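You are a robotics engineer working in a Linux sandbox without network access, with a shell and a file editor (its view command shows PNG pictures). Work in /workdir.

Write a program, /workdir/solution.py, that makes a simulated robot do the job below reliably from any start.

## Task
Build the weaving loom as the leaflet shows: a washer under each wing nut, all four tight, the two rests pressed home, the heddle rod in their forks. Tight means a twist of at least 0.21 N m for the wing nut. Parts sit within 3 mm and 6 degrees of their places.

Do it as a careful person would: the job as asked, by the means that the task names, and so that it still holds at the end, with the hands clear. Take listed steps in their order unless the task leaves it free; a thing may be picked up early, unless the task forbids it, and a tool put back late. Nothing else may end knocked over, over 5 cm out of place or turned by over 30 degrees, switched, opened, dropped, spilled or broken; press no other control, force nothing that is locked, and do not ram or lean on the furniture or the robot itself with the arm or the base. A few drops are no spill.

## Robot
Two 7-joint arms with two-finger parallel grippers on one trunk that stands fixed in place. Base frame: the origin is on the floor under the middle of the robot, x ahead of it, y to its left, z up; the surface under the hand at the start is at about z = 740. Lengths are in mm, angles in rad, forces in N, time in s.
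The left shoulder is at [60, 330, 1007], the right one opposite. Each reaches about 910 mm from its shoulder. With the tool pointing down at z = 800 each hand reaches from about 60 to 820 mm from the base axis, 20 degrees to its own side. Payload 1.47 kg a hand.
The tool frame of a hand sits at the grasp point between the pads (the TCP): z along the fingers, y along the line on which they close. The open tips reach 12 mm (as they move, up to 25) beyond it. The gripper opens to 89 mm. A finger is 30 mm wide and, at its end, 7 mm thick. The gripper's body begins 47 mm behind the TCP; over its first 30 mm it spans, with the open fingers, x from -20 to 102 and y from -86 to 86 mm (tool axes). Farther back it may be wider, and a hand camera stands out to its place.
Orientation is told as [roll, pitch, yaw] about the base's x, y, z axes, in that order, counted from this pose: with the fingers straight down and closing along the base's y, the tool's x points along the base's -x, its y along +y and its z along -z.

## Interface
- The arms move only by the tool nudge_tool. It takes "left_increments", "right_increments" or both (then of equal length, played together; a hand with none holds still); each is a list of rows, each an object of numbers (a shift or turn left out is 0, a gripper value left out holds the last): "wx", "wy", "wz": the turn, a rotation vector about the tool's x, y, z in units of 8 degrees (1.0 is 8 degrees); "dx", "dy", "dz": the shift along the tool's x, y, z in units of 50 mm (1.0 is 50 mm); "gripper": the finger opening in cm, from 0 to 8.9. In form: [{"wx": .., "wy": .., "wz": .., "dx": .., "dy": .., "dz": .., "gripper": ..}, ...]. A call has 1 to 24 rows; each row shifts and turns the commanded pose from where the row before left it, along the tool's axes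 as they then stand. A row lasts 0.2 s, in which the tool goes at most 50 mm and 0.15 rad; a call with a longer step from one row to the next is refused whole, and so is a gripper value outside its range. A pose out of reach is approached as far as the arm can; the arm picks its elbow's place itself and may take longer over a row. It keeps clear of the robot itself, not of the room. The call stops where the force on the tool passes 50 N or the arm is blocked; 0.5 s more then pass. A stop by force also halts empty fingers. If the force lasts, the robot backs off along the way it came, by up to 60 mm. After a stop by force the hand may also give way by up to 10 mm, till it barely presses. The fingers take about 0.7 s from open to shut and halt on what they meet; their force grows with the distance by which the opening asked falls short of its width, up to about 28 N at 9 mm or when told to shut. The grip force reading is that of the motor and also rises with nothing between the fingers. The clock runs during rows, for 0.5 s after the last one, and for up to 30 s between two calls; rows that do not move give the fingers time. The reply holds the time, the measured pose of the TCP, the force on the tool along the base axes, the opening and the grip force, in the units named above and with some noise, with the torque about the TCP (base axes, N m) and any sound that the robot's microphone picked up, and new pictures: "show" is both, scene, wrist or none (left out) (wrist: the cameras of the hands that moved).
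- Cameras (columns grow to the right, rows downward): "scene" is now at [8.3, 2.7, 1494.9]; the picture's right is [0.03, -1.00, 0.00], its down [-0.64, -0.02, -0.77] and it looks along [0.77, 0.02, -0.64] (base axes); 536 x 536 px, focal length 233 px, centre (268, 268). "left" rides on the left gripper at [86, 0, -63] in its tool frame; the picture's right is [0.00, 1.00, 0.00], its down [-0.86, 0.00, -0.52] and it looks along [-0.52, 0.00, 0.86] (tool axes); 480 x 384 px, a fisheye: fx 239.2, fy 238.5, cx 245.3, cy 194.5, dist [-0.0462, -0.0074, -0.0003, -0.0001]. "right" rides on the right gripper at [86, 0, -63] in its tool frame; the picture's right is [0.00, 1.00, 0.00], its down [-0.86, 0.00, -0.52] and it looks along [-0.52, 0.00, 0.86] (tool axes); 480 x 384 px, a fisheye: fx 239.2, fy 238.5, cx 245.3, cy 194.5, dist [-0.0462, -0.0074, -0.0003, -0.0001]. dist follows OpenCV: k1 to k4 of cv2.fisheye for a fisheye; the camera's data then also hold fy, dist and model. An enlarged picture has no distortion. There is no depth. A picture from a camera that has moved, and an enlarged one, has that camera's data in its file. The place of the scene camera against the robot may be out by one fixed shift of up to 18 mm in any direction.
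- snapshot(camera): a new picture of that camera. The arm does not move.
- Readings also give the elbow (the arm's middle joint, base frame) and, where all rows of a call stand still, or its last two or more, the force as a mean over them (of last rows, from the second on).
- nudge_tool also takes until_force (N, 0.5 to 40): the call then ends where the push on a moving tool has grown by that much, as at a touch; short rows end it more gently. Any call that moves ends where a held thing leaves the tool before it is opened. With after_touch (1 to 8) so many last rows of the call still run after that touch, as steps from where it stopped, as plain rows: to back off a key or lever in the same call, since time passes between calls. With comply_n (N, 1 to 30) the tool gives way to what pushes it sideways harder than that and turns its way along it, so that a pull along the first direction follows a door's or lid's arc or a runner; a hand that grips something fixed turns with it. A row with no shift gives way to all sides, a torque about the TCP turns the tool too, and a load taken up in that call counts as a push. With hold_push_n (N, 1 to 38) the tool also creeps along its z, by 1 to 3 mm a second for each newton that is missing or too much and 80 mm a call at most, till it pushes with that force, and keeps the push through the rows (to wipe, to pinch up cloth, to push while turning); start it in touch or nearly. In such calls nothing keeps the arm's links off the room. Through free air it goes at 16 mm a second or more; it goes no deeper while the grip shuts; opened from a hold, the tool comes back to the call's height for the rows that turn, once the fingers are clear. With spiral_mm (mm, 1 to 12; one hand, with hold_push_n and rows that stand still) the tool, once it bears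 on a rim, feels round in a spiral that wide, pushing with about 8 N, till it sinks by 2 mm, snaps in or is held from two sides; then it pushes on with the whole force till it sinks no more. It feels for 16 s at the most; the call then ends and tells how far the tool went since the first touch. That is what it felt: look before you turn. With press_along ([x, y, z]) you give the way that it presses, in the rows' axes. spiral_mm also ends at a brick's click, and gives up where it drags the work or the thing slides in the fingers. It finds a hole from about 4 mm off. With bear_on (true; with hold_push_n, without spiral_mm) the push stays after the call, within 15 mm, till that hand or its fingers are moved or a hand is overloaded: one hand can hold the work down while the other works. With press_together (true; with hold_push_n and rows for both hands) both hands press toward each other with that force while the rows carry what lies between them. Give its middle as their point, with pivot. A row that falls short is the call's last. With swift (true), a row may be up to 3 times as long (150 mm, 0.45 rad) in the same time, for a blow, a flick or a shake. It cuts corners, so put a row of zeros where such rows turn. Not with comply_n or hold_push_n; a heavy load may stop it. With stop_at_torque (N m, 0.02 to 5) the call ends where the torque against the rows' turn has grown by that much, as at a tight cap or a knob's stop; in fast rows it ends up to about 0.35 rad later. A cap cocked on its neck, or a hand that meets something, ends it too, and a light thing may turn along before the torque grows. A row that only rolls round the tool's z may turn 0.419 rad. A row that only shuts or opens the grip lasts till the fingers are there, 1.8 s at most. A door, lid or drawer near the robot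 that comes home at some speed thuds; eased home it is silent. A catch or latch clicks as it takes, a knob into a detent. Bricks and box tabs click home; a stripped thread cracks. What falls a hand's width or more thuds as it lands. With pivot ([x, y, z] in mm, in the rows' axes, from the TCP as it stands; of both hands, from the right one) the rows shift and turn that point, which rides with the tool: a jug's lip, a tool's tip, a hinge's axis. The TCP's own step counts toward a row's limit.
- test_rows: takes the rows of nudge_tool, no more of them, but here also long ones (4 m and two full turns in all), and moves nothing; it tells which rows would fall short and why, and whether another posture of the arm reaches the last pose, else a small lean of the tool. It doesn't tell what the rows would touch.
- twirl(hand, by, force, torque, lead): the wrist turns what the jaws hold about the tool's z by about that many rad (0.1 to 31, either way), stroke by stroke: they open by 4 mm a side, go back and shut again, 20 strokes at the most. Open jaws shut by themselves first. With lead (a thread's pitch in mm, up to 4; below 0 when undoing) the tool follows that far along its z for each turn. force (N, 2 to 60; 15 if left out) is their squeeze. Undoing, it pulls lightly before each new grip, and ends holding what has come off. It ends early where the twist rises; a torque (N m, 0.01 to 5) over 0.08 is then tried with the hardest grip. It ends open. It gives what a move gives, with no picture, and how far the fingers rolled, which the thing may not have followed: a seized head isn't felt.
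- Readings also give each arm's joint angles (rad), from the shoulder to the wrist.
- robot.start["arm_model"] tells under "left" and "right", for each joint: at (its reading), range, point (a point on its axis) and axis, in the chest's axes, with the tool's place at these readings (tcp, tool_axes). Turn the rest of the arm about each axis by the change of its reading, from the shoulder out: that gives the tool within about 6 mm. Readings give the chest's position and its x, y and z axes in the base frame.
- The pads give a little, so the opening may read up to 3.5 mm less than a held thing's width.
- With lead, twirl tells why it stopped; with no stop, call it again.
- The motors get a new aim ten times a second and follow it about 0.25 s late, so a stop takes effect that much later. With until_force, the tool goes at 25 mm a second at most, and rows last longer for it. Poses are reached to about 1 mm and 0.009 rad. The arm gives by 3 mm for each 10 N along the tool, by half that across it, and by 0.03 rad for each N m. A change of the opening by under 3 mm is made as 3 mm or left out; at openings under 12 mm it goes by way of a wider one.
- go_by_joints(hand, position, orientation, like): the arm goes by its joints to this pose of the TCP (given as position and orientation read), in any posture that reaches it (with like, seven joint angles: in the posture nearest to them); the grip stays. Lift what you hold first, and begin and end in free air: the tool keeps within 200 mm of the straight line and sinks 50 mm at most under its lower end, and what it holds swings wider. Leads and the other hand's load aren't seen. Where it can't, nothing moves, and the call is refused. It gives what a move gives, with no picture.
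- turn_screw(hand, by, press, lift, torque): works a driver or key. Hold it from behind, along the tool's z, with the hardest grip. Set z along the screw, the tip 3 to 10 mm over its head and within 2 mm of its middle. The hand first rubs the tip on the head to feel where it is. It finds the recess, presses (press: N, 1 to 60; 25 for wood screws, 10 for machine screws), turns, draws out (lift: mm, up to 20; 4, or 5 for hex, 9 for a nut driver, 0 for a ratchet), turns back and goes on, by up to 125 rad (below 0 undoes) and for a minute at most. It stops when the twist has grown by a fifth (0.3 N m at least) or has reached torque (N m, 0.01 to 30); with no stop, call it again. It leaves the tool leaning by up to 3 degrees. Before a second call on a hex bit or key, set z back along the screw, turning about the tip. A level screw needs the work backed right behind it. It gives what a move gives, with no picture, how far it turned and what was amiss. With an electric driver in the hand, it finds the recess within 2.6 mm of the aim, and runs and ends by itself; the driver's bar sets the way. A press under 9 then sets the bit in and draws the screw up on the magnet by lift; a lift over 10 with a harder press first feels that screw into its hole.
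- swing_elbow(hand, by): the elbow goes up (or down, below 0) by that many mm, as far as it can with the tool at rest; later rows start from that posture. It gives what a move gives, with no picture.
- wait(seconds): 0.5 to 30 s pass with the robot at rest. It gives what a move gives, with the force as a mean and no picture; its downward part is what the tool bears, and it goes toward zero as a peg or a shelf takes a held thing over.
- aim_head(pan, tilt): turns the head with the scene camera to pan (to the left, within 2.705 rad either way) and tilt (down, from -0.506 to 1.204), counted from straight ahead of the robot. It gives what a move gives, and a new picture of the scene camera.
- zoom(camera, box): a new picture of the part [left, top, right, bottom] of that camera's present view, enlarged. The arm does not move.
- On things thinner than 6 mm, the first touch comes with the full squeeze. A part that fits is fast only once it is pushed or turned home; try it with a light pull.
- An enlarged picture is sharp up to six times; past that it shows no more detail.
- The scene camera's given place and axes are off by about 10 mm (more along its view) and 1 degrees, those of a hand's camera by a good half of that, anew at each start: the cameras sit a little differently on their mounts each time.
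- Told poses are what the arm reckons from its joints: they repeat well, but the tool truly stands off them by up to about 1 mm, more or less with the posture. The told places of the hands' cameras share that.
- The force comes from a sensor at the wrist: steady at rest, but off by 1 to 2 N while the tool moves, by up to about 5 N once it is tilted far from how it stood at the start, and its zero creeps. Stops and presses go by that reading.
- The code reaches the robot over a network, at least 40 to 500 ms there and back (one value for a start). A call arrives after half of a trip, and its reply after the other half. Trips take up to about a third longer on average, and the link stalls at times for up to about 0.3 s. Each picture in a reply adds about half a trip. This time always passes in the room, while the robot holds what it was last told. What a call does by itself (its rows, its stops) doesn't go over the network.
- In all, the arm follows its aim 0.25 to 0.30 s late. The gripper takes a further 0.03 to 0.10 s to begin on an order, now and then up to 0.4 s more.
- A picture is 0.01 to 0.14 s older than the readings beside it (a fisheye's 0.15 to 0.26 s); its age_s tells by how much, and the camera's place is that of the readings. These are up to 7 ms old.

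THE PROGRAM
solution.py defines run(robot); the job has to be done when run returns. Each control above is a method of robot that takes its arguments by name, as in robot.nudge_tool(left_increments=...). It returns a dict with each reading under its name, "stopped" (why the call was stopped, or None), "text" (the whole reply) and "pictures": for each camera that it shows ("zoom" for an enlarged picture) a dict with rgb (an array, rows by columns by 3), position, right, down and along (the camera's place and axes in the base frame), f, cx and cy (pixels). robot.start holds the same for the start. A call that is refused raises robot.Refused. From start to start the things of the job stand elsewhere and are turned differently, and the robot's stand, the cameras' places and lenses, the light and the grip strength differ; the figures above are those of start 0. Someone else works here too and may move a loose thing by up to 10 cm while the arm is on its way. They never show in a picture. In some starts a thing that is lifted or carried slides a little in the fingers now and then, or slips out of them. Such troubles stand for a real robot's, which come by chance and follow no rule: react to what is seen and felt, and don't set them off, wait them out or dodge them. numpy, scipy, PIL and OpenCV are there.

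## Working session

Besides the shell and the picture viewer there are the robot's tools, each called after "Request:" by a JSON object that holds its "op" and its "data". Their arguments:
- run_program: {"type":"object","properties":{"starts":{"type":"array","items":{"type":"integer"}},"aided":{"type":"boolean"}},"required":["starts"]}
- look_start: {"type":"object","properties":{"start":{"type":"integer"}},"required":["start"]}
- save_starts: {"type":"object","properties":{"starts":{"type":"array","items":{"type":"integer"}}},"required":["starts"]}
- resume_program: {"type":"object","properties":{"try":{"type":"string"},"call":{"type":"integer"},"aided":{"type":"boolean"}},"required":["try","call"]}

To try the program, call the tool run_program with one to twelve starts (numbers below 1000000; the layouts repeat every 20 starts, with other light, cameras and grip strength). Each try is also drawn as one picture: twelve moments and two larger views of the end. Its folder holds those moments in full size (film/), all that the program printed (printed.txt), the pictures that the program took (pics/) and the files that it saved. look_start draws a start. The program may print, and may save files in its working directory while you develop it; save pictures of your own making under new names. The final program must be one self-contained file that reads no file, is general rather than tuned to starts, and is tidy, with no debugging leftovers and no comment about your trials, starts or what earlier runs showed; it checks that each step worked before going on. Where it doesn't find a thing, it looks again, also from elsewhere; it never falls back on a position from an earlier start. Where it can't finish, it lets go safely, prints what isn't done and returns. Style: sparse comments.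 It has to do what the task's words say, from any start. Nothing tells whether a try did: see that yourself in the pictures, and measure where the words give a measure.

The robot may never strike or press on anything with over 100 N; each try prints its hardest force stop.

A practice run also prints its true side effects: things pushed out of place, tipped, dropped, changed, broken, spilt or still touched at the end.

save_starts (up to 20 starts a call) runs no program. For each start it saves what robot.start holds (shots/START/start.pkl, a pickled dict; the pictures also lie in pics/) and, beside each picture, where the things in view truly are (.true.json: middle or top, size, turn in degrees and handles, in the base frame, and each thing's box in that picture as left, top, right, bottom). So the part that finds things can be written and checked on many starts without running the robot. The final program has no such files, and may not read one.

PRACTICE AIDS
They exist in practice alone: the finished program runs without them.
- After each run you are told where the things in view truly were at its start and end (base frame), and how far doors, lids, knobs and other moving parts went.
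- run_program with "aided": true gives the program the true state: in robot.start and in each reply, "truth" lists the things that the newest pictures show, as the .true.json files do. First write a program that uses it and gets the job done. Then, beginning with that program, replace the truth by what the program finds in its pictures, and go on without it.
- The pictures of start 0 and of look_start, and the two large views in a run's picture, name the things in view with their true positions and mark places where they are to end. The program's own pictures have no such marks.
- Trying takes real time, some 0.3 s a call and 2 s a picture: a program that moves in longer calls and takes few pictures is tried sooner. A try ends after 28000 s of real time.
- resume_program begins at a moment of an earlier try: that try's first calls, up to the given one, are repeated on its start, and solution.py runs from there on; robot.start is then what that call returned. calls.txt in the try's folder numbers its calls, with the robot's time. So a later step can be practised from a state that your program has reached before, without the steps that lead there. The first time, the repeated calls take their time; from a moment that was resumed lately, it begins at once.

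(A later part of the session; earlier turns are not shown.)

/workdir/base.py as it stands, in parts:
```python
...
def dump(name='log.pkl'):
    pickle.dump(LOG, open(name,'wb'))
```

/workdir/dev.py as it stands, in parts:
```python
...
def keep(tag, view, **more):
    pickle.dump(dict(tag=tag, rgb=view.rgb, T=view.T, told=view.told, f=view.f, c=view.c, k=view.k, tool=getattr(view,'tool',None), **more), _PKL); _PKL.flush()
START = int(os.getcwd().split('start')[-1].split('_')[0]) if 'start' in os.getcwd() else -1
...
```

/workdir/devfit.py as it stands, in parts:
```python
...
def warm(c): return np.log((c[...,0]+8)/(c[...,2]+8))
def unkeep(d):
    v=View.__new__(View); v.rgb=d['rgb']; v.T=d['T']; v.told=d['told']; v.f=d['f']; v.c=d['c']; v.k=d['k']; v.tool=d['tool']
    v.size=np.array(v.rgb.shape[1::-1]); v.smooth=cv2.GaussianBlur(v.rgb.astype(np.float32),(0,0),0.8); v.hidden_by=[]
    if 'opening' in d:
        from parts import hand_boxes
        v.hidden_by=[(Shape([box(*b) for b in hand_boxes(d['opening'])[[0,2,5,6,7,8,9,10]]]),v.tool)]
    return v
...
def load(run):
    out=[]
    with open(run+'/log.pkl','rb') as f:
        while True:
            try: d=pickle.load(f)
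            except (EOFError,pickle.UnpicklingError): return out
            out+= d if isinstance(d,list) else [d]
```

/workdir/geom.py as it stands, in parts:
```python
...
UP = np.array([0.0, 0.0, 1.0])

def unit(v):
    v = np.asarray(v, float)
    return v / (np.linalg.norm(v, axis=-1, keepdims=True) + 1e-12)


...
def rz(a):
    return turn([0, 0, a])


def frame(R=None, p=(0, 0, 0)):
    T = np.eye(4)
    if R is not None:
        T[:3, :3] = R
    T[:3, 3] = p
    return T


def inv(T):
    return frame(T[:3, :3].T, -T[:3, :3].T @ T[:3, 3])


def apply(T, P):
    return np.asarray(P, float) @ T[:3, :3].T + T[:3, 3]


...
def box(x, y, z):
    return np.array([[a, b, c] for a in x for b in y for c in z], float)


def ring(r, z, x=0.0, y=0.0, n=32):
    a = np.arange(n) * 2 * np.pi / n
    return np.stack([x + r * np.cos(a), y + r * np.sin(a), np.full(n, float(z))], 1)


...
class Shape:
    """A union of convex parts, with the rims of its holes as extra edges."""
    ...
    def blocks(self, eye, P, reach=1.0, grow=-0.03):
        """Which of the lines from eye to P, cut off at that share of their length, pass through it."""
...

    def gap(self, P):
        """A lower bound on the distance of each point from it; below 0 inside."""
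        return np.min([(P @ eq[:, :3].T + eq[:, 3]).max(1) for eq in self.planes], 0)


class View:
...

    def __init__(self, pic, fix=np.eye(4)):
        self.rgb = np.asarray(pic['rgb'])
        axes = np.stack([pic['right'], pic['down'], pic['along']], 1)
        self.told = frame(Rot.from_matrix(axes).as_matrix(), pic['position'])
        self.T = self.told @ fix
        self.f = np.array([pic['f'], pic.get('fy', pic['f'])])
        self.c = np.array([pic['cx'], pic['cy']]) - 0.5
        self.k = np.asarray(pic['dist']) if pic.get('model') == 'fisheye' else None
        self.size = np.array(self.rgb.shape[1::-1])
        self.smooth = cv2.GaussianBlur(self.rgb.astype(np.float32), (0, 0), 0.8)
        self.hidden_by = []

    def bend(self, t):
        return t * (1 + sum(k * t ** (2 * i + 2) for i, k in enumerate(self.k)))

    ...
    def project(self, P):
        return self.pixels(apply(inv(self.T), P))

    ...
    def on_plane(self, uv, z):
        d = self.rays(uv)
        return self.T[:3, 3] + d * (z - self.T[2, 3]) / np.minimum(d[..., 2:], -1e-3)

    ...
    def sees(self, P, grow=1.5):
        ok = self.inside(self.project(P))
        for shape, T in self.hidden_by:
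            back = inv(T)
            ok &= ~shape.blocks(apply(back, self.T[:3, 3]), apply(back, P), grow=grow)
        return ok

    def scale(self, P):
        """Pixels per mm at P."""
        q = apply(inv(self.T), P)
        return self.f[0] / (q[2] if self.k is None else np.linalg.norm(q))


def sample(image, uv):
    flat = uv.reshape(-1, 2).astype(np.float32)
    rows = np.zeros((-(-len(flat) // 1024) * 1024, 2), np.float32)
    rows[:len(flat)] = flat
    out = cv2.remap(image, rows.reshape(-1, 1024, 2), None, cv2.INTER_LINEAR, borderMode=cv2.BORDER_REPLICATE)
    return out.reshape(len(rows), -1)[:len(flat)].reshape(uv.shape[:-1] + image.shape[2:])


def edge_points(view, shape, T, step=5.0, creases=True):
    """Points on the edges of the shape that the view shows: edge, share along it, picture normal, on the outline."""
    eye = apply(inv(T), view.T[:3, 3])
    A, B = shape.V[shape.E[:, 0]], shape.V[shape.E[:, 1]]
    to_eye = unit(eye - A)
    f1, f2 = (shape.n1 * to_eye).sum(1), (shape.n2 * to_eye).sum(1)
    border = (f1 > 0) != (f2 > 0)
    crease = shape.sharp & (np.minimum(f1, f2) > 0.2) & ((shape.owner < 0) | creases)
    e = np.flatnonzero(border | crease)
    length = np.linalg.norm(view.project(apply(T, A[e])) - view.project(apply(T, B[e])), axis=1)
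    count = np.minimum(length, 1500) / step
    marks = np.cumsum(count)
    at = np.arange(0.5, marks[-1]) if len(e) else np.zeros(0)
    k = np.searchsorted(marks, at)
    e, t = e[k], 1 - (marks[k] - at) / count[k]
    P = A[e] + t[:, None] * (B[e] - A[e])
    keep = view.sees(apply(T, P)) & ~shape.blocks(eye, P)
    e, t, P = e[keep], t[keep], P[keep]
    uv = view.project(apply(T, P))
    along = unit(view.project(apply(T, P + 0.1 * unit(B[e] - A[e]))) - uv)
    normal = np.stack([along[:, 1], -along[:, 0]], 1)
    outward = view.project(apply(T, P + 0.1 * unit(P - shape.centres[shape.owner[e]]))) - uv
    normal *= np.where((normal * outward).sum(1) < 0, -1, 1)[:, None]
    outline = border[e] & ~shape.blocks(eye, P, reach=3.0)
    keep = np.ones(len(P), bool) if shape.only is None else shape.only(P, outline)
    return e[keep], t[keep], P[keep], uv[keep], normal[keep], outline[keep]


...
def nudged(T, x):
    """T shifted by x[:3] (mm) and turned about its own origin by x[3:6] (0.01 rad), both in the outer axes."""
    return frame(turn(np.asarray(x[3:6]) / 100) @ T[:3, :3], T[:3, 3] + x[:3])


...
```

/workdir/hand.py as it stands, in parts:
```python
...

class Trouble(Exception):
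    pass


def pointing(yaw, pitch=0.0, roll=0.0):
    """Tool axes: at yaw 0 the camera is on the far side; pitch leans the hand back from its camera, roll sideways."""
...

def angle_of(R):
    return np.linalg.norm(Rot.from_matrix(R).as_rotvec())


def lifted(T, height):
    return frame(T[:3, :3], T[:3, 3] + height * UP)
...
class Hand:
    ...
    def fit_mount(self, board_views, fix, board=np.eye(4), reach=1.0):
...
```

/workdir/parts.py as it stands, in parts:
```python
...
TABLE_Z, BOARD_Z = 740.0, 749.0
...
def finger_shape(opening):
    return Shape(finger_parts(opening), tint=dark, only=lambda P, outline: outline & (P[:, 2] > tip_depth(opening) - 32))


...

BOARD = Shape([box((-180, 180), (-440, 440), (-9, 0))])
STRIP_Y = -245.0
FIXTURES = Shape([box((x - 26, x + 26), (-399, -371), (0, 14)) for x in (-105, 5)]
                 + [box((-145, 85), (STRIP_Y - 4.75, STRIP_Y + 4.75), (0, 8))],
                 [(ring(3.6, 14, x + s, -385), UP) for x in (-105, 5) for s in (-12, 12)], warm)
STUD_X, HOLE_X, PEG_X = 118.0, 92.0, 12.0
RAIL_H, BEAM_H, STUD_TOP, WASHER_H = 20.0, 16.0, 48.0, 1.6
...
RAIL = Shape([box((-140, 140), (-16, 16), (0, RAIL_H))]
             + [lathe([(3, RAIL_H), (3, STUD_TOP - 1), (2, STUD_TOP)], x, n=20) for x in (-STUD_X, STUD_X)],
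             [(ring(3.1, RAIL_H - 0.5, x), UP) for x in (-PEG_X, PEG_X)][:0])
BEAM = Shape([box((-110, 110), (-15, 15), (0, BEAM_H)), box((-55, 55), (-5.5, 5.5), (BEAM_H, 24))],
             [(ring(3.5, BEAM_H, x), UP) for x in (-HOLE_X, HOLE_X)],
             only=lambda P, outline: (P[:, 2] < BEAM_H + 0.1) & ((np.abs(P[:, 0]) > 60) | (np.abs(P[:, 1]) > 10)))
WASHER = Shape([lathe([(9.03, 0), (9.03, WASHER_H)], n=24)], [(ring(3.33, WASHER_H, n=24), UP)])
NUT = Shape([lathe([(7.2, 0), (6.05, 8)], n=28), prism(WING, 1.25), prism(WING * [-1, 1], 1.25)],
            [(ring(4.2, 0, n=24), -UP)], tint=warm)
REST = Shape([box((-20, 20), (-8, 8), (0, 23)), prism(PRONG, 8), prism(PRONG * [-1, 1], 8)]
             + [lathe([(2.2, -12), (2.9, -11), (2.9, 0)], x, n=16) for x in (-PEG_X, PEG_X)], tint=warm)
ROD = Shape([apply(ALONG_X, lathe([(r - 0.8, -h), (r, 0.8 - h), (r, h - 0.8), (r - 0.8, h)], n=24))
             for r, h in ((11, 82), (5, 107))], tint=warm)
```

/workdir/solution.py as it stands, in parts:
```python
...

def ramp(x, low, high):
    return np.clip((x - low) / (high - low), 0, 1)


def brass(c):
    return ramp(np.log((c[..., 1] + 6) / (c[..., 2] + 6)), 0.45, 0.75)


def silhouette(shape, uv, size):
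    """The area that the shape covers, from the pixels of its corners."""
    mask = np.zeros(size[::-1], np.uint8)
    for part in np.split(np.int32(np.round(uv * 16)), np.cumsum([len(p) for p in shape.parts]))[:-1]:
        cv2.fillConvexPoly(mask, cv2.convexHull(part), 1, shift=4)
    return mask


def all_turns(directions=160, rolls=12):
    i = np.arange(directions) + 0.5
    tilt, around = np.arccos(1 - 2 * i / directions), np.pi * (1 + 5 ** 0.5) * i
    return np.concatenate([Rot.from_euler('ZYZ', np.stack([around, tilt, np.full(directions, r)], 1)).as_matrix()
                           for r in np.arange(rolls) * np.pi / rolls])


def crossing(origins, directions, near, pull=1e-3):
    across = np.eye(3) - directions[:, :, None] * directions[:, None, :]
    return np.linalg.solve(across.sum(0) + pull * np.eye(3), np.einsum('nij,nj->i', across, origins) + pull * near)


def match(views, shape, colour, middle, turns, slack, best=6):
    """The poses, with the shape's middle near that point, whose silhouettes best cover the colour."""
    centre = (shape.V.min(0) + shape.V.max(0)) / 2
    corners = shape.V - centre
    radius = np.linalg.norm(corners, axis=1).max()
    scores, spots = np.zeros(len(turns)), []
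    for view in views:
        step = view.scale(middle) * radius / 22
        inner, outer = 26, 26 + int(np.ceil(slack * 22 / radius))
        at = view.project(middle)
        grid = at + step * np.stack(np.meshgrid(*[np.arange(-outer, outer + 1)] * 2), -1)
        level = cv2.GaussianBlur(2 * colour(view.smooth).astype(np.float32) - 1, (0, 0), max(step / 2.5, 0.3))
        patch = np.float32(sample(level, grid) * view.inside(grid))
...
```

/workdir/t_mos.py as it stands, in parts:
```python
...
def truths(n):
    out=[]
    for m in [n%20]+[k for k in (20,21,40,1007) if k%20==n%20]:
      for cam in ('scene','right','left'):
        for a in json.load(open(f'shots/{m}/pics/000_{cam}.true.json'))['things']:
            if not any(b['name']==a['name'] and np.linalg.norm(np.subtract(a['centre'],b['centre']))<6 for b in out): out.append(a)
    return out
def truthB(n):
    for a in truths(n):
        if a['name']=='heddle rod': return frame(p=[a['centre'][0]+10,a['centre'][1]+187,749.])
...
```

View /workdir/tmp/a.png

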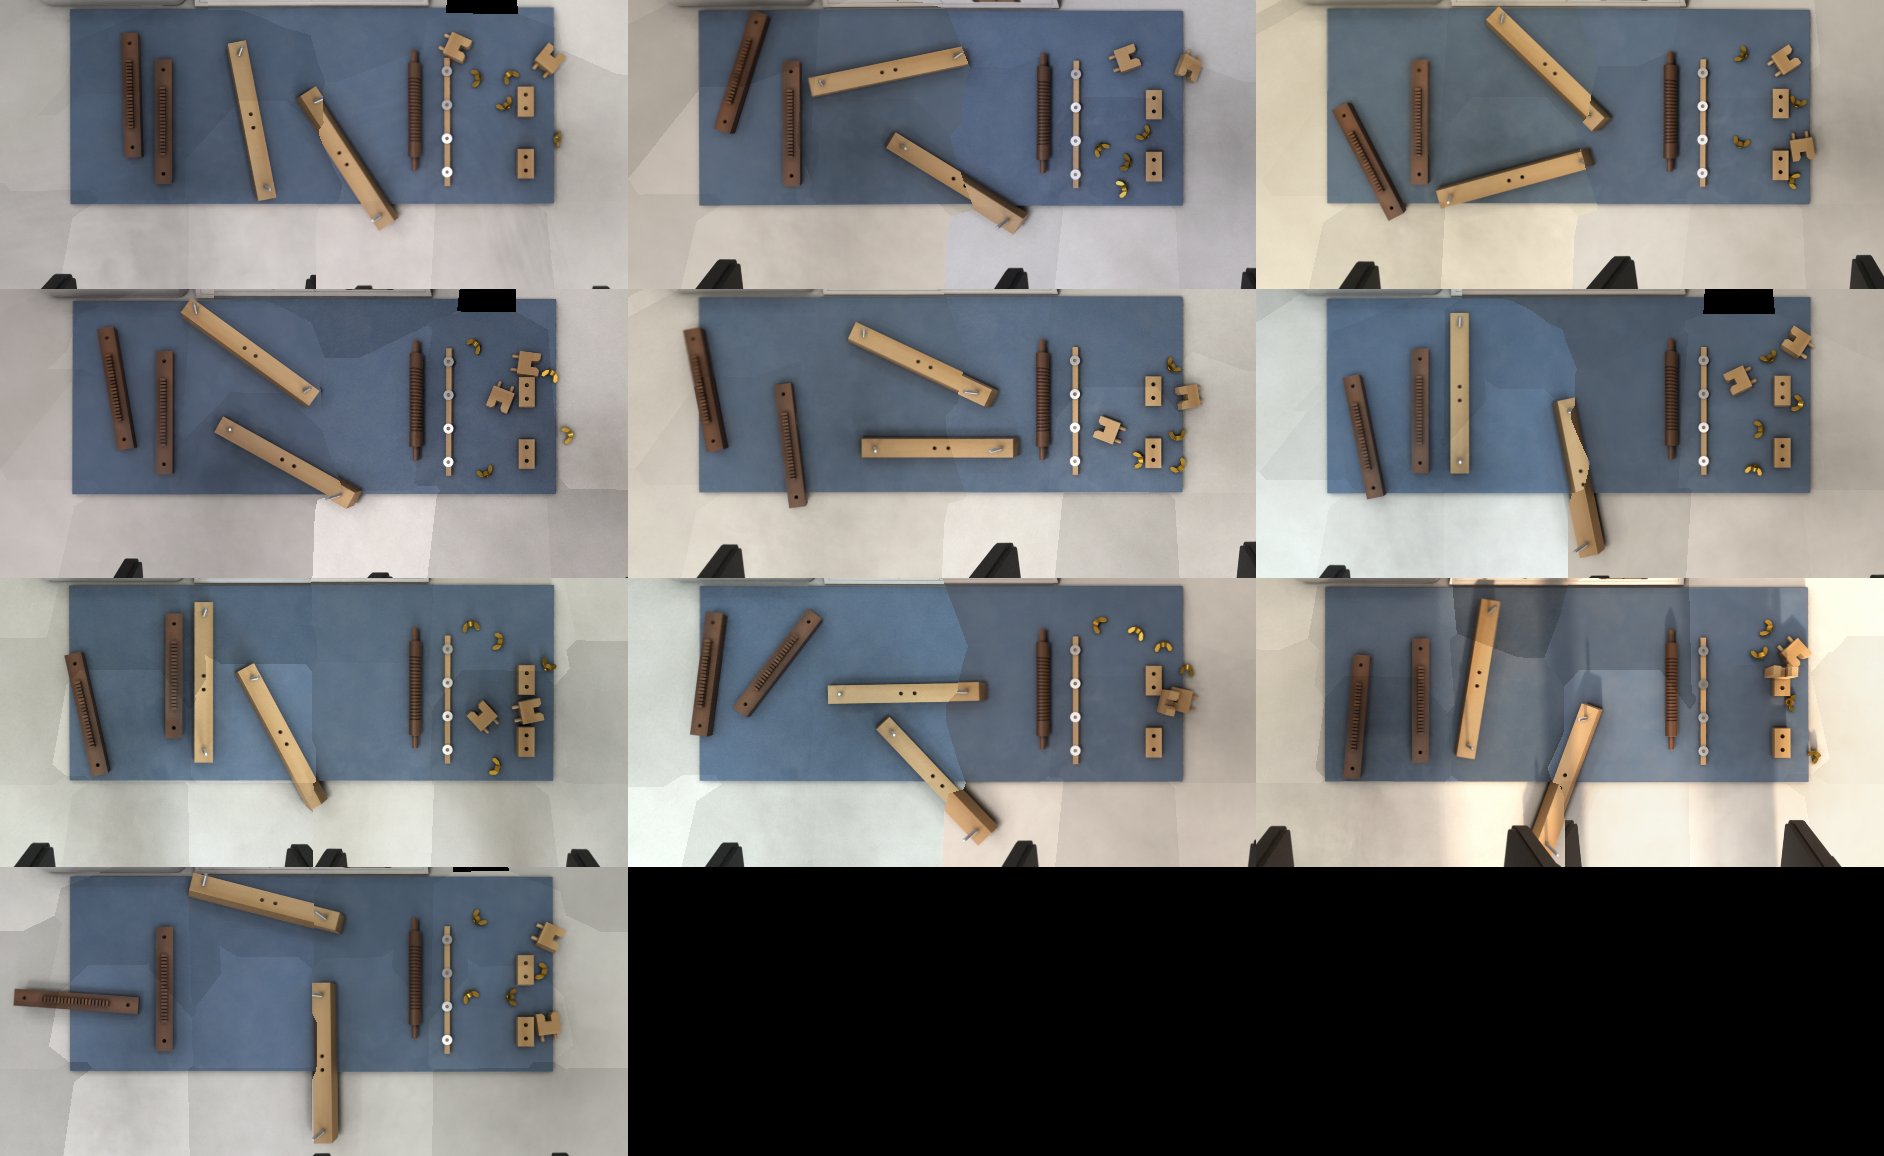

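```bash
cd /workdir && cat > t_col.py <<'E'
from t_mos import *
pts={}
for n in range(100,110):
    L=load(f'runs/012_start{n}'); B=truthB(n); tr=truths(n)
    for hand in ('left','right'):
        vs=[unkeep(d) for d in L if d['tag'] in ('tile '+hand,'side '+hand)]
        def cols(P):
            out=[]
            for v in vs:
                ok=v.sees(P)&(np.linalg.norm(P-v.T[:3,3],axis=1)<520)
                if ok.any(): out.append(np.log(sample(v.smooth,v.project(P[ok]))+6))
            if not out: return np.zeros((0,3))
            l=np.vstack(out); return np.stack([l[:,0]-l[:,1],l[:,1]-l[:,2],l.mean(1)],1)
        rng=np.random.default_rng(0)
        b=cols(apply(B,rng.uniform([-170,-430,0],[170,430,0],(600,3)))); m=np.median(b,0); 
        print(n,hand,m)
        def add(k,c):
            if len(c): pts.setdefault(k,[]).append(c-m)
        add('board',b[(b[:,0]+b[:,1])<m[0]+m[1]+0.3])
        add('table',cols(apply(B,rng.uniform([-260,-500,-9],[-190,-200,-9],(100,3)))))
        for a in tr:
            T=frame(rz(np.radians(a['yaw'])),a['centre'])
            if a['name']=='loom rail' and a['tilt']==0: add('rail',cols(apply(T,rng.uniform([25,-9,-4],[90,9,-4],(40,3)))))
            if a['name']=='warp beam': add('beam',cols(apply(T,rng.uniform([62,-9,4],[82,9,4],(40,3)))))
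            if a['name']=='heddle rod': add('rod',cols(apply(T,rng.uniform([-4,-70,10],[4,70,10],(40,3)))))
            if a['name']=='wing nut':
                c=cols(apply(T,rng.uniform([-9,-9,0],[9,9,0],(150,3)))); add('nut',c[c[:,1]-m[1]>0.6])
im=np.full((700,1500,3),255,np.uint8)
col=dict(board=(0,0,255),table=(128,128,128),rail=(255,160,0),beam=(160,0,0),rod=(255,0,255),nut=(0,160,0))
for k,v in pts.items():
    v=np.vstack(v); print(k,len(v),'a',np.percentile(v[:,0],[2,50,98]),'b',np.percentile(v[:,1],[2,50,98]),'w',np.percentile(v[:,0]+v[:,1],[2,10,50,90,98]),'l',np.percentile(v[:,2],[2,50,98]))
    for a,b,l in v[np.random.default_rng(0).permutation(len(v))[:2500]]:
        cv2.circle(im,(int(200+b*700),int(600-a*600)),1,col[k],-1)
cv2.imwrite('tmp/a.png',im[...,::-1][::1,:])
E
python3 t_col.py | tail -27
```

```text
100 left [-0.15 -0.17  4.5 ]
100 right [-0.13 -0.17  4.64]
101 left [-0.12 -0.14  4.5 ]
101 right [-0.15 -0.21  4.65]
102 left [-0.11 -0.07  4.67]
102 right [-0.12 -0.12  4.66]
103 left [-0.12 -0.18  4.5 ]
103 right [-0.13 -0.18  4.56]
104 left [-0.13 -0.13  4.65]
104 right [-0.14 -0.15  4.7 ]
105 left [-0.19 -0.18  4.7 ]
105 right [-0.12 -0.13  4.54]
106 left [-0.17 -0.14  4.59]
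106 right [-0.16 -0.13  4.65]
107 left [-0.19 -0.16  4.72]
107 right [-0.11 -0.13  4.62]
108 left [-0.07 -0.08  4.55]
108 right [-0.08 -0.09  4.72]
109 left [-0.16 -0.18  4.61]
109 right [-0.16 -0.16  4.59]
board 16289 a [-0.03 -0.    0.09] b [-0.03 -0.    0.06] w [-0.06 -0.04 -0.01  0.03  0.16] l [-0.56  0.01  0.23]
rail 2102 a [0.29 0.33 0.36] b [0.41 0.45 0.49] w [0.71 0.74 0.78 0.82 0.85] l [0.29 0.42 0.7 ]
beam 3432 a [0.33 0.41 0.47] b [0.26 0.34 0.41] w [0.6  0.67 0.75 0.84 0.88] l [-0.44 -0.18 -0.02]
table 2613 a [0.12 0.17 0.18] b [0.15 0.19 0.21] w [0.28 0.34 0.36 0.37 0.38] l [0.5  0.64 0.79]
rod 1357 a [0.23 0.41 0.51] b [0.13 0.33 0.44] w [0.36 0.64 0.74 0.85 0.94] l [-0.85 -0.36 -0.07]
nut 12296 a [0.26 0.39 0.5 ] b [0.63 1.05 1.48] w [0.94 1.07 1.44 1.71 1.96] l [-1.22 -0.33  0.48]
```

View /workdir/tmp/a.png

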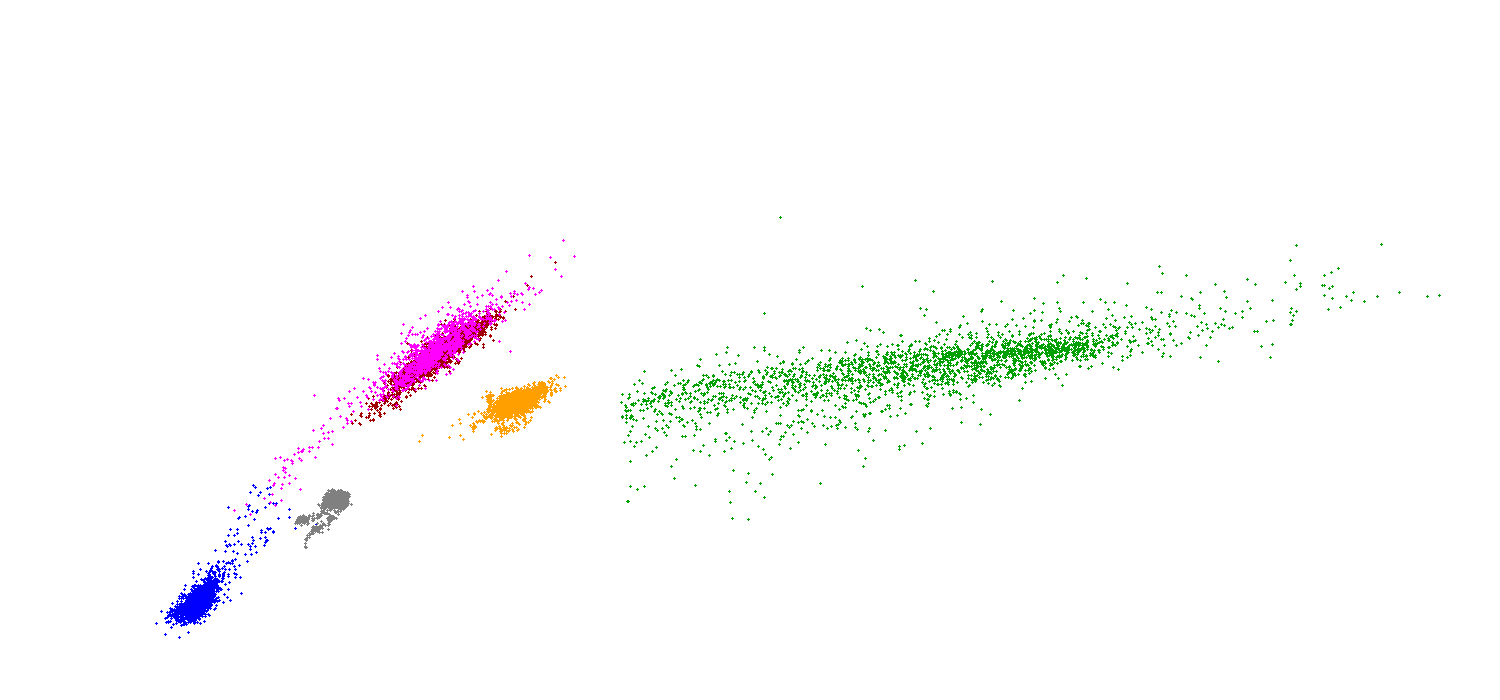

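```bash
cd /workdir
python3 - <<'E'
s=open('geom.py').read()
s=s.replace("""    keep = view.sees(apply(T, P)) & ~shape.blocks(eye, P)
""","""    raised = P + (shape.owner[e] < 0)[:, None] * shape.n1[e]
    keep = view.sees(apply(T, P)) & ~shape.blocks(eye, raised)
""")
s=s.replace("""    def __init__(self, pic, fix=np.eye(4)):
        self.rgb = np.asarray(pic['rgb'])
""","""    def __init__(self, pic, fix=np.eye(4), cast=(0, 0)):
        self.rgb, self.cast = np.asarray(pic['rgb']), cast
""")
s=s.replace("""    def bend(self, t):""","""    def hues(self, uv):
        \"\"\"Red over green and green over blue at these pixels, as logarithms, less those of the board.\"\"\"
        return -np.diff(np.log(sample(self.smooth, uv) + 6), axis=-1) - self.cast

    def bend(self, t):""")
s=s.replace("""    def gap(self, P):""","""    def surface(self, spacing):
        \"\"\"Points on its sharp edges and over its faces.\"\"\"
        rng, points = np.random.default_rng(0), [self.V]
        for a, b in self.V[self.E[self.sharp]]:
            points.append(np.linspace(a, b, int(np.linalg.norm(b - a) / spacing * 2) + 2))
        for part in self.parts:
            corners = part[ConvexHull(part).simplices]
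            area = np.linalg.norm(np.cross(corners[:, 1] - corners[:, 0], corners[:, 2] - corners[:, 0]), axis=1) / 2
            faces = rng.choice(len(area), int(area.sum() / spacing ** 2), p=area / area.sum())
            points.append(np.einsum('ni,nij->nj', rng.dirichlet([1, 1, 1], len(faces)), corners[faces]))
        return np.vstack(points)

    def gap(self, P):""")
open('geom.py','w').write(s)
s=open('parts.py').read()
s=s.replace("[(ring(3.1, RAIL_H - 0.5, x), UP) for x in (-PEG_X, PEG_X)][:0])","[(ring(3.1, RAIL_H - 0.9, x), UP) for x in (-PEG_X, PEG_X)], warm)")
s=s.replace("""for x in (-HOLE_X, HOLE_X)],
             only=""","""for x in (-HOLE_X, HOLE_X)], warm,
             """)
s=s.replace("BOARD = Shape([box((-180, 180), (-440, 440), (-9, 0))])","BOARD = Shape([box((-180, 180), (-440, 440), (-9, 0))], tint=lambda c: -warm(c))")
s+='''

def ramp(x, low, high):
    return np.clip((x - low) / (high - low), 0, 1)


def brass(h):
    return ramp(h[..., 1] - h[..., 0], 0.2, 0.42)


def light_wood(h):
    return ramp(h.sum(-1), 0.45, 0.65) * ramp(h[..., 1] - h[..., 0], 0, 0.06) * (1 - brass(h))


def dark_wood(h):
    return ramp(h[..., 0], 0.21, 0.32) * ramp(h[..., 0] - h[..., 1], -0.07, -0.01)


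class Kind:
    def __init__(self, name, shape, colour, count, spacing):
        self.name, self.shape, self.colour, self.count = name, shape, colour, count
        self.points = shape.surface(spacing)
        self.size = np.ptp(shape.V, axis=0)
        self.middle = shape.V.min(0) + self.size / 2
        self.radius = np.linalg.norm(shape.V - self.middle, axis=1).max()


rail = Kind('rail', RAIL, light_wood, 2, 4.5)
beam = Kind('beam', BEAM, dark_wood, 2, 4.5)
rod = Kind('heddle rod', ROD, dark_wood, 1, 4.0)
washer = Kind('washer', WASHER, None, 4, 2.5)
nut = Kind('wing nut', NUT, brass, 4, 2.0)
rest = Kind('rest', REST, light_wood, 2, 3.0)
holders = Kind('holders', FIXTURES, light_wood, 1, 3.0)


class Thing:
    def __init__(self, kind, T, built=False):
        self.kind, self.T, self.built = kind, T, built

    @property
    def middle(self):
        return apply(self.T, self.kind.middle)

    @property
    def points(self):
        return apply(self.T, self.kind.points)

    def gap(self, P):
        return self.kind.shape.gap(apply(inv(self.T), np.reshape(P, (-1, 3))))
'''
open('parts.py','w').write(s)
s=open('devfit.py').read()
s=s.replace("v.tool=d['tool']\n","v.tool=d['tool']; v.cast=d.get('cast',np.array([-0.14,-0.15]))\n")
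open('devfit.py','w').write(s)
s=open('dev.py').read()
s=s.replace("k=view.k, tool=","k=view.k, cast=view.cast, tool=")
open('dev.py','w').write(s)
E
cat > see.py <<'E'
from parts import *
from functools import lru_cache
from numpy.lib.stride_tricks import sliding_window_view

CELLS = 20


def grid(xs, ys, z):
    x, y = np.meshgrid(xs, ys, indexing='ij')
    return np.stack([x, y, np.full(x.shape, z)], -1)


def silhouette(shape, uv, size):
    """The area that the shape covers, from the pixels of its corners."""
    mask, first = np.zeros(size[::-1], np.uint8), 0
    uv = np.int32(np.clip(uv, -4000, 4000) * 16)
    for part in shape.parts:
        cv2.fillConvexPoly(mask, cv2.convexHull(uv[first:first + len(part)]), 1, shift=4)
        first += len(part)
    return mask


def covered(view, items, uv, grow=1):
    """Which of these pixels show one of the (shape, pose) items."""
    mask = np.zeros(view.size[::-1], np.uint8)
    for shape, T in items:
        corners = apply(T, shape.V)
        if apply(inv(view.T), corners)[:, 2].min() > 5:
            mask |= silhouette(shape, view.project(corners), view.size)
    return sample(cv2.dilate(mask, np.ones((2 * grow + 1,) * 2, np.uint8)), uv) > 0


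def evidence(view, kind, P, known):
    """For each point: 1 where the view shows the kind's colour, -1 where it shows another, 0 where it cannot tell."""
    uv = view.project(P)
    level = 2 * kind.colour(view.hues(uv)) - 1
    alike = covered(view, [(t.kind.shape, t.T) for t in known if t.kind.colour is kind.colour], uv, 2)
    behind = covered(view, [(t.kind.shape, t.T) for t in known] + view.hidden_by[:1], uv)
    return np.float32(np.where(behind, np.maximum(level, 0), level) * (view.inside(uv) & ~alike))


def top_view(views, P, level):
    """A map over the points, each taken from the view that has it nearest and most in the middle."""
    out, best = np.full(P.shape[:2], -1, np.float32), np.zeros(P.shape[:2])
    for view in views:
        uv = view.project(P)
        worth = view.inside(uv) * (1.3 - np.abs(2 * uv / view.size - 1).max(-1)) / ((P - view.T[:3, 3]) ** 2).sum(-1) ** 2
        use = worth > best
        use[use] = ~covered(view, view.hidden_by[:1], uv[use]) if use.any() else False
        if use.any():
            out[use], best[use] = level(view, P[use]), worth[use]
    return out


def best_bar(level, P, length, width, yaws, rim=8.0):
    """Score, place and yaw of the rectangle that stands out most on the map."""
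    cell = P[1, 0, 0] - P[0, 0, 0]
    n = int(np.hypot(length, width) / 2 + rim) // int(cell) + 1
    spread = grid(*[np.arange(-n, n + 1) * cell] * 2, 0)
    found = []
    for yaw in yaws:
        outside = (np.abs(spread @ rz(yaw))[..., :2] - [length / 2, width / 2]).max(-1)
        inner, outer = outside < 0, (outside > 3) & (outside < 3 + rim)
        score = cv2.filter2D(level, -1, np.float32(inner / inner.sum() - 0.4 * outer / outer.sum()), borderType=cv2.BORDER_REPLICATE)
        found.append((score.max() / 1.4, P[np.unravel_index(score.argmax(), score.shape)], yaw))
    return max(found, key=lambda f: f[0])


@lru_cache(None)
def templates(kind):
    """The kind's silhouettes in all its turns, as a camera 200 mm away sees them."""
    i = np.arange(220) + 0.5
    tilt, around = np.arccos(1 - 2 * i / len(i)), np.pi * (1 + 5 ** 0.5) * i
    turns = np.concatenate([Rot.from_euler('ZYZ', np.stack([around, tilt, np.full(len(i), roll)], 1)).as_matrix()
                            for roll in np.arange(14) * np.pi / 14])
    masks = []
    for R in turns:
        corners = (kind.shape.V - kind.middle) @ R.T
        uv = corners[:, :2] * 200 / (200 + corners[:, 2:]) * CELLS / kind.radius + CELLS
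        fine = silhouette(kind.shape, 2 * uv + 0.5, (4 * CELLS + 2,) * 2)
        masks.append(fine.reshape(2 * CELLS + 1, 2, -1, 2).sum((1, 3), dtype=np.uint8).ravel())
    return turns, np.array(masks)


def same_turn(A, B, within):
    return min(angle_of(A.T @ B), angle_of(A.T @ B @ rz(np.pi))) < within


def match(view, kind, middle, known, slack=8.0, keep=10):
    """The poses near that point whose silhouettes best cover the kind's colour."""
    along = unit(middle - view.T[:3, 3])
    right = unit(np.cross(view.T[:3, 1], along))
    axes = np.stack([right, np.cross(along, right), along], 1)
    cell = kind.radius / CELLS
    n = int(slack / cell) + 1
    spread = grid(*[np.arange(-CELLS - n, CELLS + n + 1) * cell] * 2, 0).transpose(1, 0, 2)
    patch = evidence(view, kind, middle + spread @ axes.T, known)
    windows = sliding_window_view(patch, (2 * CELLS + 1,) * 2).reshape((2 * n + 1) ** 2, -1).T
    turns, masks = templates(kind)
    scores = np.vstack([np.float32(chunk) @ windows for chunk in np.array_split(masks, 8)])
    poses = []
    for k in np.argsort(-scores.max(1))[:400]:
        R = axes @ turns[k]
        if not any(same_turn(R, T[:3, :3], 0.4) for T in poses):
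            row, column = divmod(scores[k].argmax(), 2 * n + 1)
            poses.append(frame(R, middle + axes @ [column - n, row - n, 0] * cell - R @ kind.middle))
            if len(poses) == keep:
                break
    return poses


def agreement(view, thing, known):
    """How well the thing's silhouette and the patch of its colour overlap, from 0 to 1."""
    kind, eye = thing.kind, view.T[:3, 3]
    across = unit(np.cross(view.T[:3, 1], thing.middle - eye))
    axes = np.stack([across, unit(np.cross(thing.middle - eye, across)), np.zeros(3)])
    P = thing.middle + grid(*[np.linspace(-1.15, 1.15, 70) * kind.radius] * 2, 0) @ axes
    level = evidence(view, kind, P, known)
    inside = covered(view, [(kind.shape, thing.T)], view.project(P), 0)
    near = cv2.dilate(np.uint8(inside), np.ones((13, 13), np.uint8)) > 0
    hit, empty, left = level[inside].clip(0).sum(), -level[inside].clip(None, 0).sum(), level[near & ~inside].clip(0).sum()
    return hit / (hit + empty + 0.5 * left + 0.1 * inside.sum() + 1e-6)


def ring_map(view, P):
    """How much a washer's two rims stand out around each point of the map."""
    cell = P[1, 0, 0] - P[0, 0, 0]
    uv = view.project(P)
    shade = np.log(sample(view.smooth, uv) + 15)
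    r = np.linalg.norm(grid(*[np.arange(-int(13 / cell), int(13 / cell) + 1) * cell] * 2, 0), axis=-1)

    def step(a, b):
        return cv2.filter2D(shade, -1, np.float32(a / a.sum() - b / b.sum()))

    outer, inner = step((r > 7) & (r < 8.6), (r > 9.6) & (r < 11.2)), step((r > 3.9) & (r < 5.5), r < 2.8)
    body = np.float32((r > 4.2) & (r < 8.2))
    mean = cv2.filter2D(shade, -1, body / body.sum())
    mottle = np.sqrt(np.maximum(cv2.filter2D(shade ** 2, -1, body / body.sum()) - mean ** 2, 0).sum(-1))
    return np.minimum(np.linalg.norm(outer, axis=-1), np.linalg.norm(inner, axis=-1)) / (mottle + 0.05) * view.inside(uv, 20)
E
sed -i '/^def angle_of/,+3d' hand.py
python3 - <<'E'
s=open('/workdir/geom.py').read()
s=s.replace("def frame(R=None","def angle_of(R):\n    return np.arccos(np.clip((np.trace(R) - 1) / 2, -1, 1))\n\n\ndef frame(R=None")
open('/workdir/geom.py','w').write(s)
E
sed -n 1,25p hand.py
cat > bench.py <<'E'
from see import *

FLAT = np.array([1, 1, 0.3, 0.02, 0.02, 1])


class Bench:
    """The board and the things on the table, as they were last seen."""

    def __init__(self, views):
        P = grid(np.arange(250, 1000, 6.0), np.arange(-650, 800, 6.0), BOARD_Z)
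        level = top_view(views, P, lambda view, P: np.clip(-5 * view.hues(view.project(P)).sum(-1) - 0.3, -1, 1))
        score, place, yaw = best_bar(level, P, 360, 880, np.radians(np.arange(-12, 13, 2)), rim=30)
        if score < 0.2:
            raise Trouble('the board is not in sight')
        self.holders = Thing(holders, frame(rz(yaw), place), built=True)
        self.things = [self.holders]

    @property
    def board(self):
        return self.holders.T

    def cast(self, view):
        """The board's hues in that view."""
        P = apply(self.board, grid(np.linspace(-160, 160, 30), np.linspace(-420, 420, 70), 0).reshape(-1, 3))
        hues = view.hues(view.project(P[view.sees(P)])) + view.cast
        return np.median(hues[hues.sum(1) < np.percentile(hues.sum(1), 75)], 0)

    def all(self, kind, built=None):
        return [t for t in self.things if t.kind is kind and built in (None, t.built)]

    def near(self, point, distance, skip=()):
        return [t for t in self.things if t not in skip and t.gap(point)[0] < distance]

    def ground(self, P, margin=0.0):
        on_board = (np.abs(apply(inv(self.board), P)[..., :2]) < [180 + margin, 440 + margin]).all(-1)
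        return np.where(on_board, BOARD_Z, TABLE_Z)

    def height_over_support(self, thing):
        P = thing.points
        height = (P[:, 2] - self.ground(P, -0.8)).min()
        for other in self.near(thing.middle, thing.kind.radius, [thing]):
            if other.gap(P).min() < 3:
                height = min([height] + [h for h in np.arange(-6, 3.1, 0.5) if other.gap(P - h * UP).min() < -0.7][:1])
        return height

    def fit(self, views, thing, spread, reach, **how):
        """The thing's pose after a fit to the edges in these views, and the share of its edges that were met."""
        others = [(t.kind.shape, t.T) for t in self.near(thing.middle, thing.kind.radius + 50, [thing])]
        views = [v for v in views if v.inside(v.project(thing.points[::20])).any()]
        for view in views:
            view.hidden_by[1:] = others
        centred = frame(p=thing.middle)
        local = inv(centred) @ thing.T
        x, met = fit(lambda x: [(v, thing.kind.shape, nudged(centred, x) @ local) for v in views], spread, reach, **how)
        for view in views:
            view.hidden_by[1:] = []
        return nudged(centred, x) @ local, met

    def set_down(self, thing, view, limit):
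        """Slides the thing along the line of sight until it bears on what is under it."""
        sight = unit(thing.middle - view.T[:3, 3])
        height = self.height_over_support(thing)
        if abs(height) < limit and sight[2] < -0.4:
            thing.T = frame(p=-sight * height / sight[2]) @ thing.T
            return 0.0
        return height

    def best_pose(self, view, kind, middle, skip=(), slack=8.0, held=False):
        """The small part of that kind near the point, in whichever way it lies, and how sure that is."""
        known = self.near(middle, 90, skip)
        found = []
        for T in match(view, kind, middle, known, slack):
            thing = Thing(kind, T)
            if not held:
                self.set_down(thing, view, 12)
            thing.T, met = self.fit([view], thing, [3, 3, 3, 20, 20, 20], 0.09 * kind.radius, step=6, rounds=5)
            found.append((met * agreement(view, thing, known), thing))
        ranked = []
        for _, thing in sorted(found, key=lambda f: -f[0])[:3]:
            thing.T, met = self.fit([view], thing, [4, 4, 4, 10, 10, 10], 1.2)
            off = 0 if held else self.set_down(thing, view, 5)
            ranked.append((met * agreement(view, thing, known) * (0.6 if off else 1), thing))
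        return max(ranked, key=lambda f: f[0])[::-1]

    def search(self, views, kind, count, corner, extent):
        """Looks in that stretch of the table for so many more things of the kind, and adds those that it finds."""
        cell = 3.0 if kind.radius > 60 else 1.5
        height = {rail: 17, beam: 14, rod: 11}.get(kind, 7)
        P = grid(*(np.arange(c, c + e, cell) for c, e in zip(corner, extent)), BOARD_Z + height)
        finder = self.find_bars if kind.radius > 60 else self.find_washers if kind is washer else self.find_small
        found = []
        for thing in finder(views, kind, P) if count else ():
            self.things.append(thing)
            found.append(thing)
            if len(found) == count:
                break
        return found

    def colour_map(self, views, kind, P):
        return top_view(views, P, lambda view, P: evidence(view, kind, P, self.things))

    def find_bars(self, views, kind, P):
        level = self.colour_map(views, kind, P)
        length = 170 if kind is rod else kind.size[0]
        for _ in range(5):
            score, place, yaw = best_bar(level, P, length, kind.size[1], np.radians(np.arange(0, 180, 4)))
            if score < 0.35:
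                return
            thing = Thing(kind, frame(rz(yaw), [*place[:2], self.ground(place) - kind.shape.V[:, 2].min()]))
            thing.T, _ = self.fit(views, thing, [8, 8, 1, 0.5, 0.5, 5], 8, step=8)
            thing.T, met = self.fit(views, thing, [4, 4, 3, 3, 3, 2], 3, step=8)
            if met > 0.4:
                yield thing
            level[thing.gap(P * [1, 1, 0] + thing.middle * UP).reshape(level.shape) < 6] = 0

    def view_of(self, views, point):
        def worth(view):
            rim = (np.abs(2 * view.project(point) / view.size - 1).max() + 70 * view.scale(point) / view.size[0])
            return view.sees(point[None])[0] * view.scale(point) * min(1, 2 - rim) ** 4 * unit(view.T[:3, 3] - point)[2]
        return max(views, key=worth)

    def find_small(self, views, kind, P):
        level = self.colour_map(views, kind, P).clip(0)
        disc = cv2.getStructuringElement(cv2.MORPH_ELLIPSE, (int(1.05 * kind.radius) | 1,) * 2).astype(np.float32)
        doubtful = []
        for _ in range(kind.count + 4):
            share = cv2.filter2D(level, -1, disc / disc.sum())
            if share.max() < 0.1:
                break
            place = P[np.unravel_index(share.argmax(), share.shape)]
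            view = self.view_of(views, place)
            thing, sure = self.best_pose(view, kind, place, slack=0.4 * kind.radius)
            if sure > 0.35:
                level[covered(view, [(kind.shape, thing.T)], view.project(P), int(4 * view.scale(place)))] = 0
                yield thing
            else:
                level[np.linalg.norm(P - place, axis=-1) < 0.8 * kind.radius] = 0
                doubtful.append((sure, thing))
        for sure, thing in sorted(doubtful, key=lambda f: -f[0]):
            if sure > 0.1:
                yield thing

    def find_washers(self, views, kind, P):
        peaks = []
        for view in views:
            corners = view.on_plane(box((0, view.size[0]), (0, view.size[1]), (0,))[:, :2], P[0, 0, 2])
            low, high = np.maximum(corners.min(0), P[0, 0]), np.minimum(corners.max(0), P[-1, -1])
            if (high - low)[:2].min() > 30:
                Q = grid(np.arange(low[0], high[0], 0.8), np.arange(low[1], high[1], 0.8), P[0, 0, 2])
                score = ring_map(view, Q)
                tops = (score == cv2.dilate(score, np.ones((15, 15), np.uint8))) & (score > 0.6)
                peaks += [(s, p, view) for s, p in zip(score[tops], Q[tops])]
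        for _, place, view in sorted(peaks, key=lambda f: -f[0])[:30]:
            thing = Thing(kind, frame(self.board[:3, :3], place))
            self.set_down(thing, view, 20)
            if all(np.linalg.norm((t.middle - thing.middle)[:2]) > 9 for t in self.all(washer)):
                thing.T, met = self.fit([view], thing, [3, 3, 0.3, 0, 0, 0], 2, step=2)
                if met > 0.6:
                    yield thing
E
python3 - <<'E'
s=open('/workdir/hand.py').read()
s=s.replace("class Trouble(Exception):\n    pass\n\n\n","")
open('/workdir/hand.py','w').write(s)
s=open('/workdir/geom.py').read()
s=s.replace("def unit(v):","class Trouble(Exception):\n    pass\n\n\ndef unit(v):")
open('/workdir/geom.py','w').write(s)
E
cat > t_det.py <<'E'
from t_mos import *
from bench import *
import hand as H, time
NAMES={'loom rail':rail,'warp beam':beam,'steel washer':washer,'heddle rod':rod,'heddle rest':rest,'wing nut':nut}
def setup(n,run='012'):
    L=load(f'runs/{run}_start{n}')
    V={h:{k:[unkeep(d) for d in L if d['tag']==k+' '+h] for k in ('snap','tile','side','finger')} for h in ('left','right')}
    for h in V:
        V[h]['snap'][0].cast=np.zeros(2)
    b=Bench([V[h]['snap'][0] for h in V]); out=[b.board[:2,3]-truthB(n)[:2,3]]
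    for h in V:
        c=b.cast(V[h]['snap'][0])
        for k in V[h]:
            for v in V[h][k]: v.cast=c
        hd=H.Hand.__new__(H.Hand); W=[d['w'] for d in L if d['tag']=='finger '+h]
        hd.finger_views=[(v,finger_shape(2*(w-13.96))) for v,w in zip(V[h]['finger'],W)]
        fix0=inv(V[h]['tile'][0].told)@V[h]['tile'][0].T
        t=time.process_time()
        fix,B,met=hd.fit_mount(V[h]['tile'],fix0,b.board,8)
        if VERB:
            fix2,B2,met2=hd.fit_mount(V[h]['tile']+V[h]['side'],fix0,b.board,8)
            print(h,six(fix0),six(fix),six(fix2),six(inv(truthB(n))@B)[[0,1,5]],six(inv(truthB(n))@B2)[[0,1,5]],round(met,2),round(time.process_time()-t,1))
        for k in ('tile','side'):
            for v in V[h][k]: v.T=v.told@fix
        b.holders.T=B
    return b,V
def six(T): return np.r_[T[:3,3], Rot.from_matrix(T[:3,:3]).as_rotvec()*100]
VERB=False
if __name__=='__main__':
    VERB=len(sys.argv)>2
    for n in eval(sys.argv[1]):
        b,V=setup(n); tr=truths(n)
        if VERB: continue
        views=V['left']['tile']+V['right']['tile']; c=b.board[:2,3]
        line=f'{n}'
        for kind in (rail,beam,rod,nut,rest,washer):
            t=time.process_time()
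            f=b.search(views,kind,kind.count,c-[400,560],(580,1110)); line+=f' | {kind.name} {len(f)} {time.process_time()-t:.1f}s'
            for th in f:
                cand=[a for a in tr if NAMES.get(a['name']) is kind]
                a=min(cand,key=lambda a:np.linalg.norm(th.middle-a['centre'])); d=np.linalg.norm(th.middle-a['centre'])
                dt=np.degrees(np.arccos(th.T[2,2]))-a['tilt'] if kind is not rod else 0
                if d>2.5 or abs(dt)>5: line+=f' [{d:.0f}mm {dt:.0f}deg {a["centre"]}]'
        print(line,flush=True)
        pickle.dump((b.board,[(t.kind.name,t.T) for t in b.things[1:]]),open(f'tmp/world{n%20}.pkl','wb'))
E
python3 t_det.py "range(100,104)" v
```

```text
from parts import *

DOWN = np.diag([-1.0, 1.0, -1.0])
LIKED = np.array([0.3, 0.4, 0.0, 1.3, 0.0, 0.9, 0.0])


class Trouble(Exception):
    pass


def pointing(yaw, pitch=0.0, roll=0.0):
    """Tool axes: at yaw 0 the camera is on the far side; pitch leans the hand back from its camera, roll sideways."""
    return rz(yaw + np.pi) @ DOWN @ turn([0, pitch, 0]) @ turn([roll, 0, 0])


def lifted(T, height):
    return frame(T[:3, :3], T[:3, 3] + height * UP)


class Arm:
    def __init__(self, model, chest):
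        self.at, self.range = np.array(model['at']), np.array(model['range'])
        self.point, self.axis = np.array(model['point']) + chest, unit(model['axis'])
        self.tool = frame(Rot.from_matrix(np.transpose(model['tool_axes'])).as_matrix(), np.add(model['tcp'], chest))
        self.shoulder = self.point[0]
left [ 5.04  6.67  7.05  0.23 -0.57 -0.92] [ 5.5   6.88  6.92  0.42 -1.01 -0.92] [ 5.04  7.35  5.74  0.1  -0.63 -1.07] [2.51 1.49 0.14] [1.14 1.1  0.3 ] 0.98 1.0
right [-1.94 -0.7  -5.4  -0.18 -1.39 -0.7 ] [-1.9  -1.32 -5.09 -0.75 -1.42 -0.68] [-1.76 -1.46 -5.16 -0.91 -1.47 -0.51] [-0.39  1.26  0.19] [-0.4   0.93  0.01] 0.85 1.3
left [-2.32  2.5  11.49 -1.02  0.2  -0.61] [-2.41  3.16 11.02 -0.33  0.28 -0.61] [-2.22  3.25 11.07 -0.22  0.11 -0.57] [ 2.7  -0.64  0.66] [3.05 0.07 0.59] 0.99 1.1
right [-0.09 -5.06 -4.94 -0.34 -0.58  0.79] [-0.33 -3.79 -5.69  0.83 -0.4   0.72] [-0.26 -4.11 -5.65  0.49 -0.47  0.72] [ 1.28 -0.79 -0.03] [ 0.03 -0.59 -0.03] 0.84 1.1
left [-6.01  0.69  8.39  1.29  0.38  0.33] [-5.56  1.02  8.11  1.6  -0.07  0.34] [-6.06  1.61  6.88  1.35  0.4   0.27] [2.81 1.09 0.02] [1.06 0.06 0.04] 0.86 0.9
right [ 9.86  1.33 -1.33 -0.7  -0.21  0.29] [ 9.36  2.74 -2.24  0.59  0.26  0.32] [ 9.45  2.33 -2.92 -0.6   0.19  0.35] [ 4.94  0.32 -0.2 ] [ 0.01  0.46 -0.22] 0.84 1.1
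left [ -6.74   5.36 -13.64  -0.08  -1.04   0.59] [ -5.23   6.51 -14.41   0.86  -2.26   0.6 ] [ -6.33   7.92 -17.4    0.44  -1.27   0.92] [ 1.9   2.25 -0.14] [-1.46 -0.95 -0.39] 0.94 0.9
right [-0.99  2.73  6.92 -0.31 -0.03  0.79] [-0.93  3.09  6.74  0.06 -0.09  0.78] [-0.9   2.94  6.76 -0.11 -0.09  0.83] [ 1.48 -1.75 -0.22] [ 1.07 -1.88 -0.27] 0.85 1.1
```

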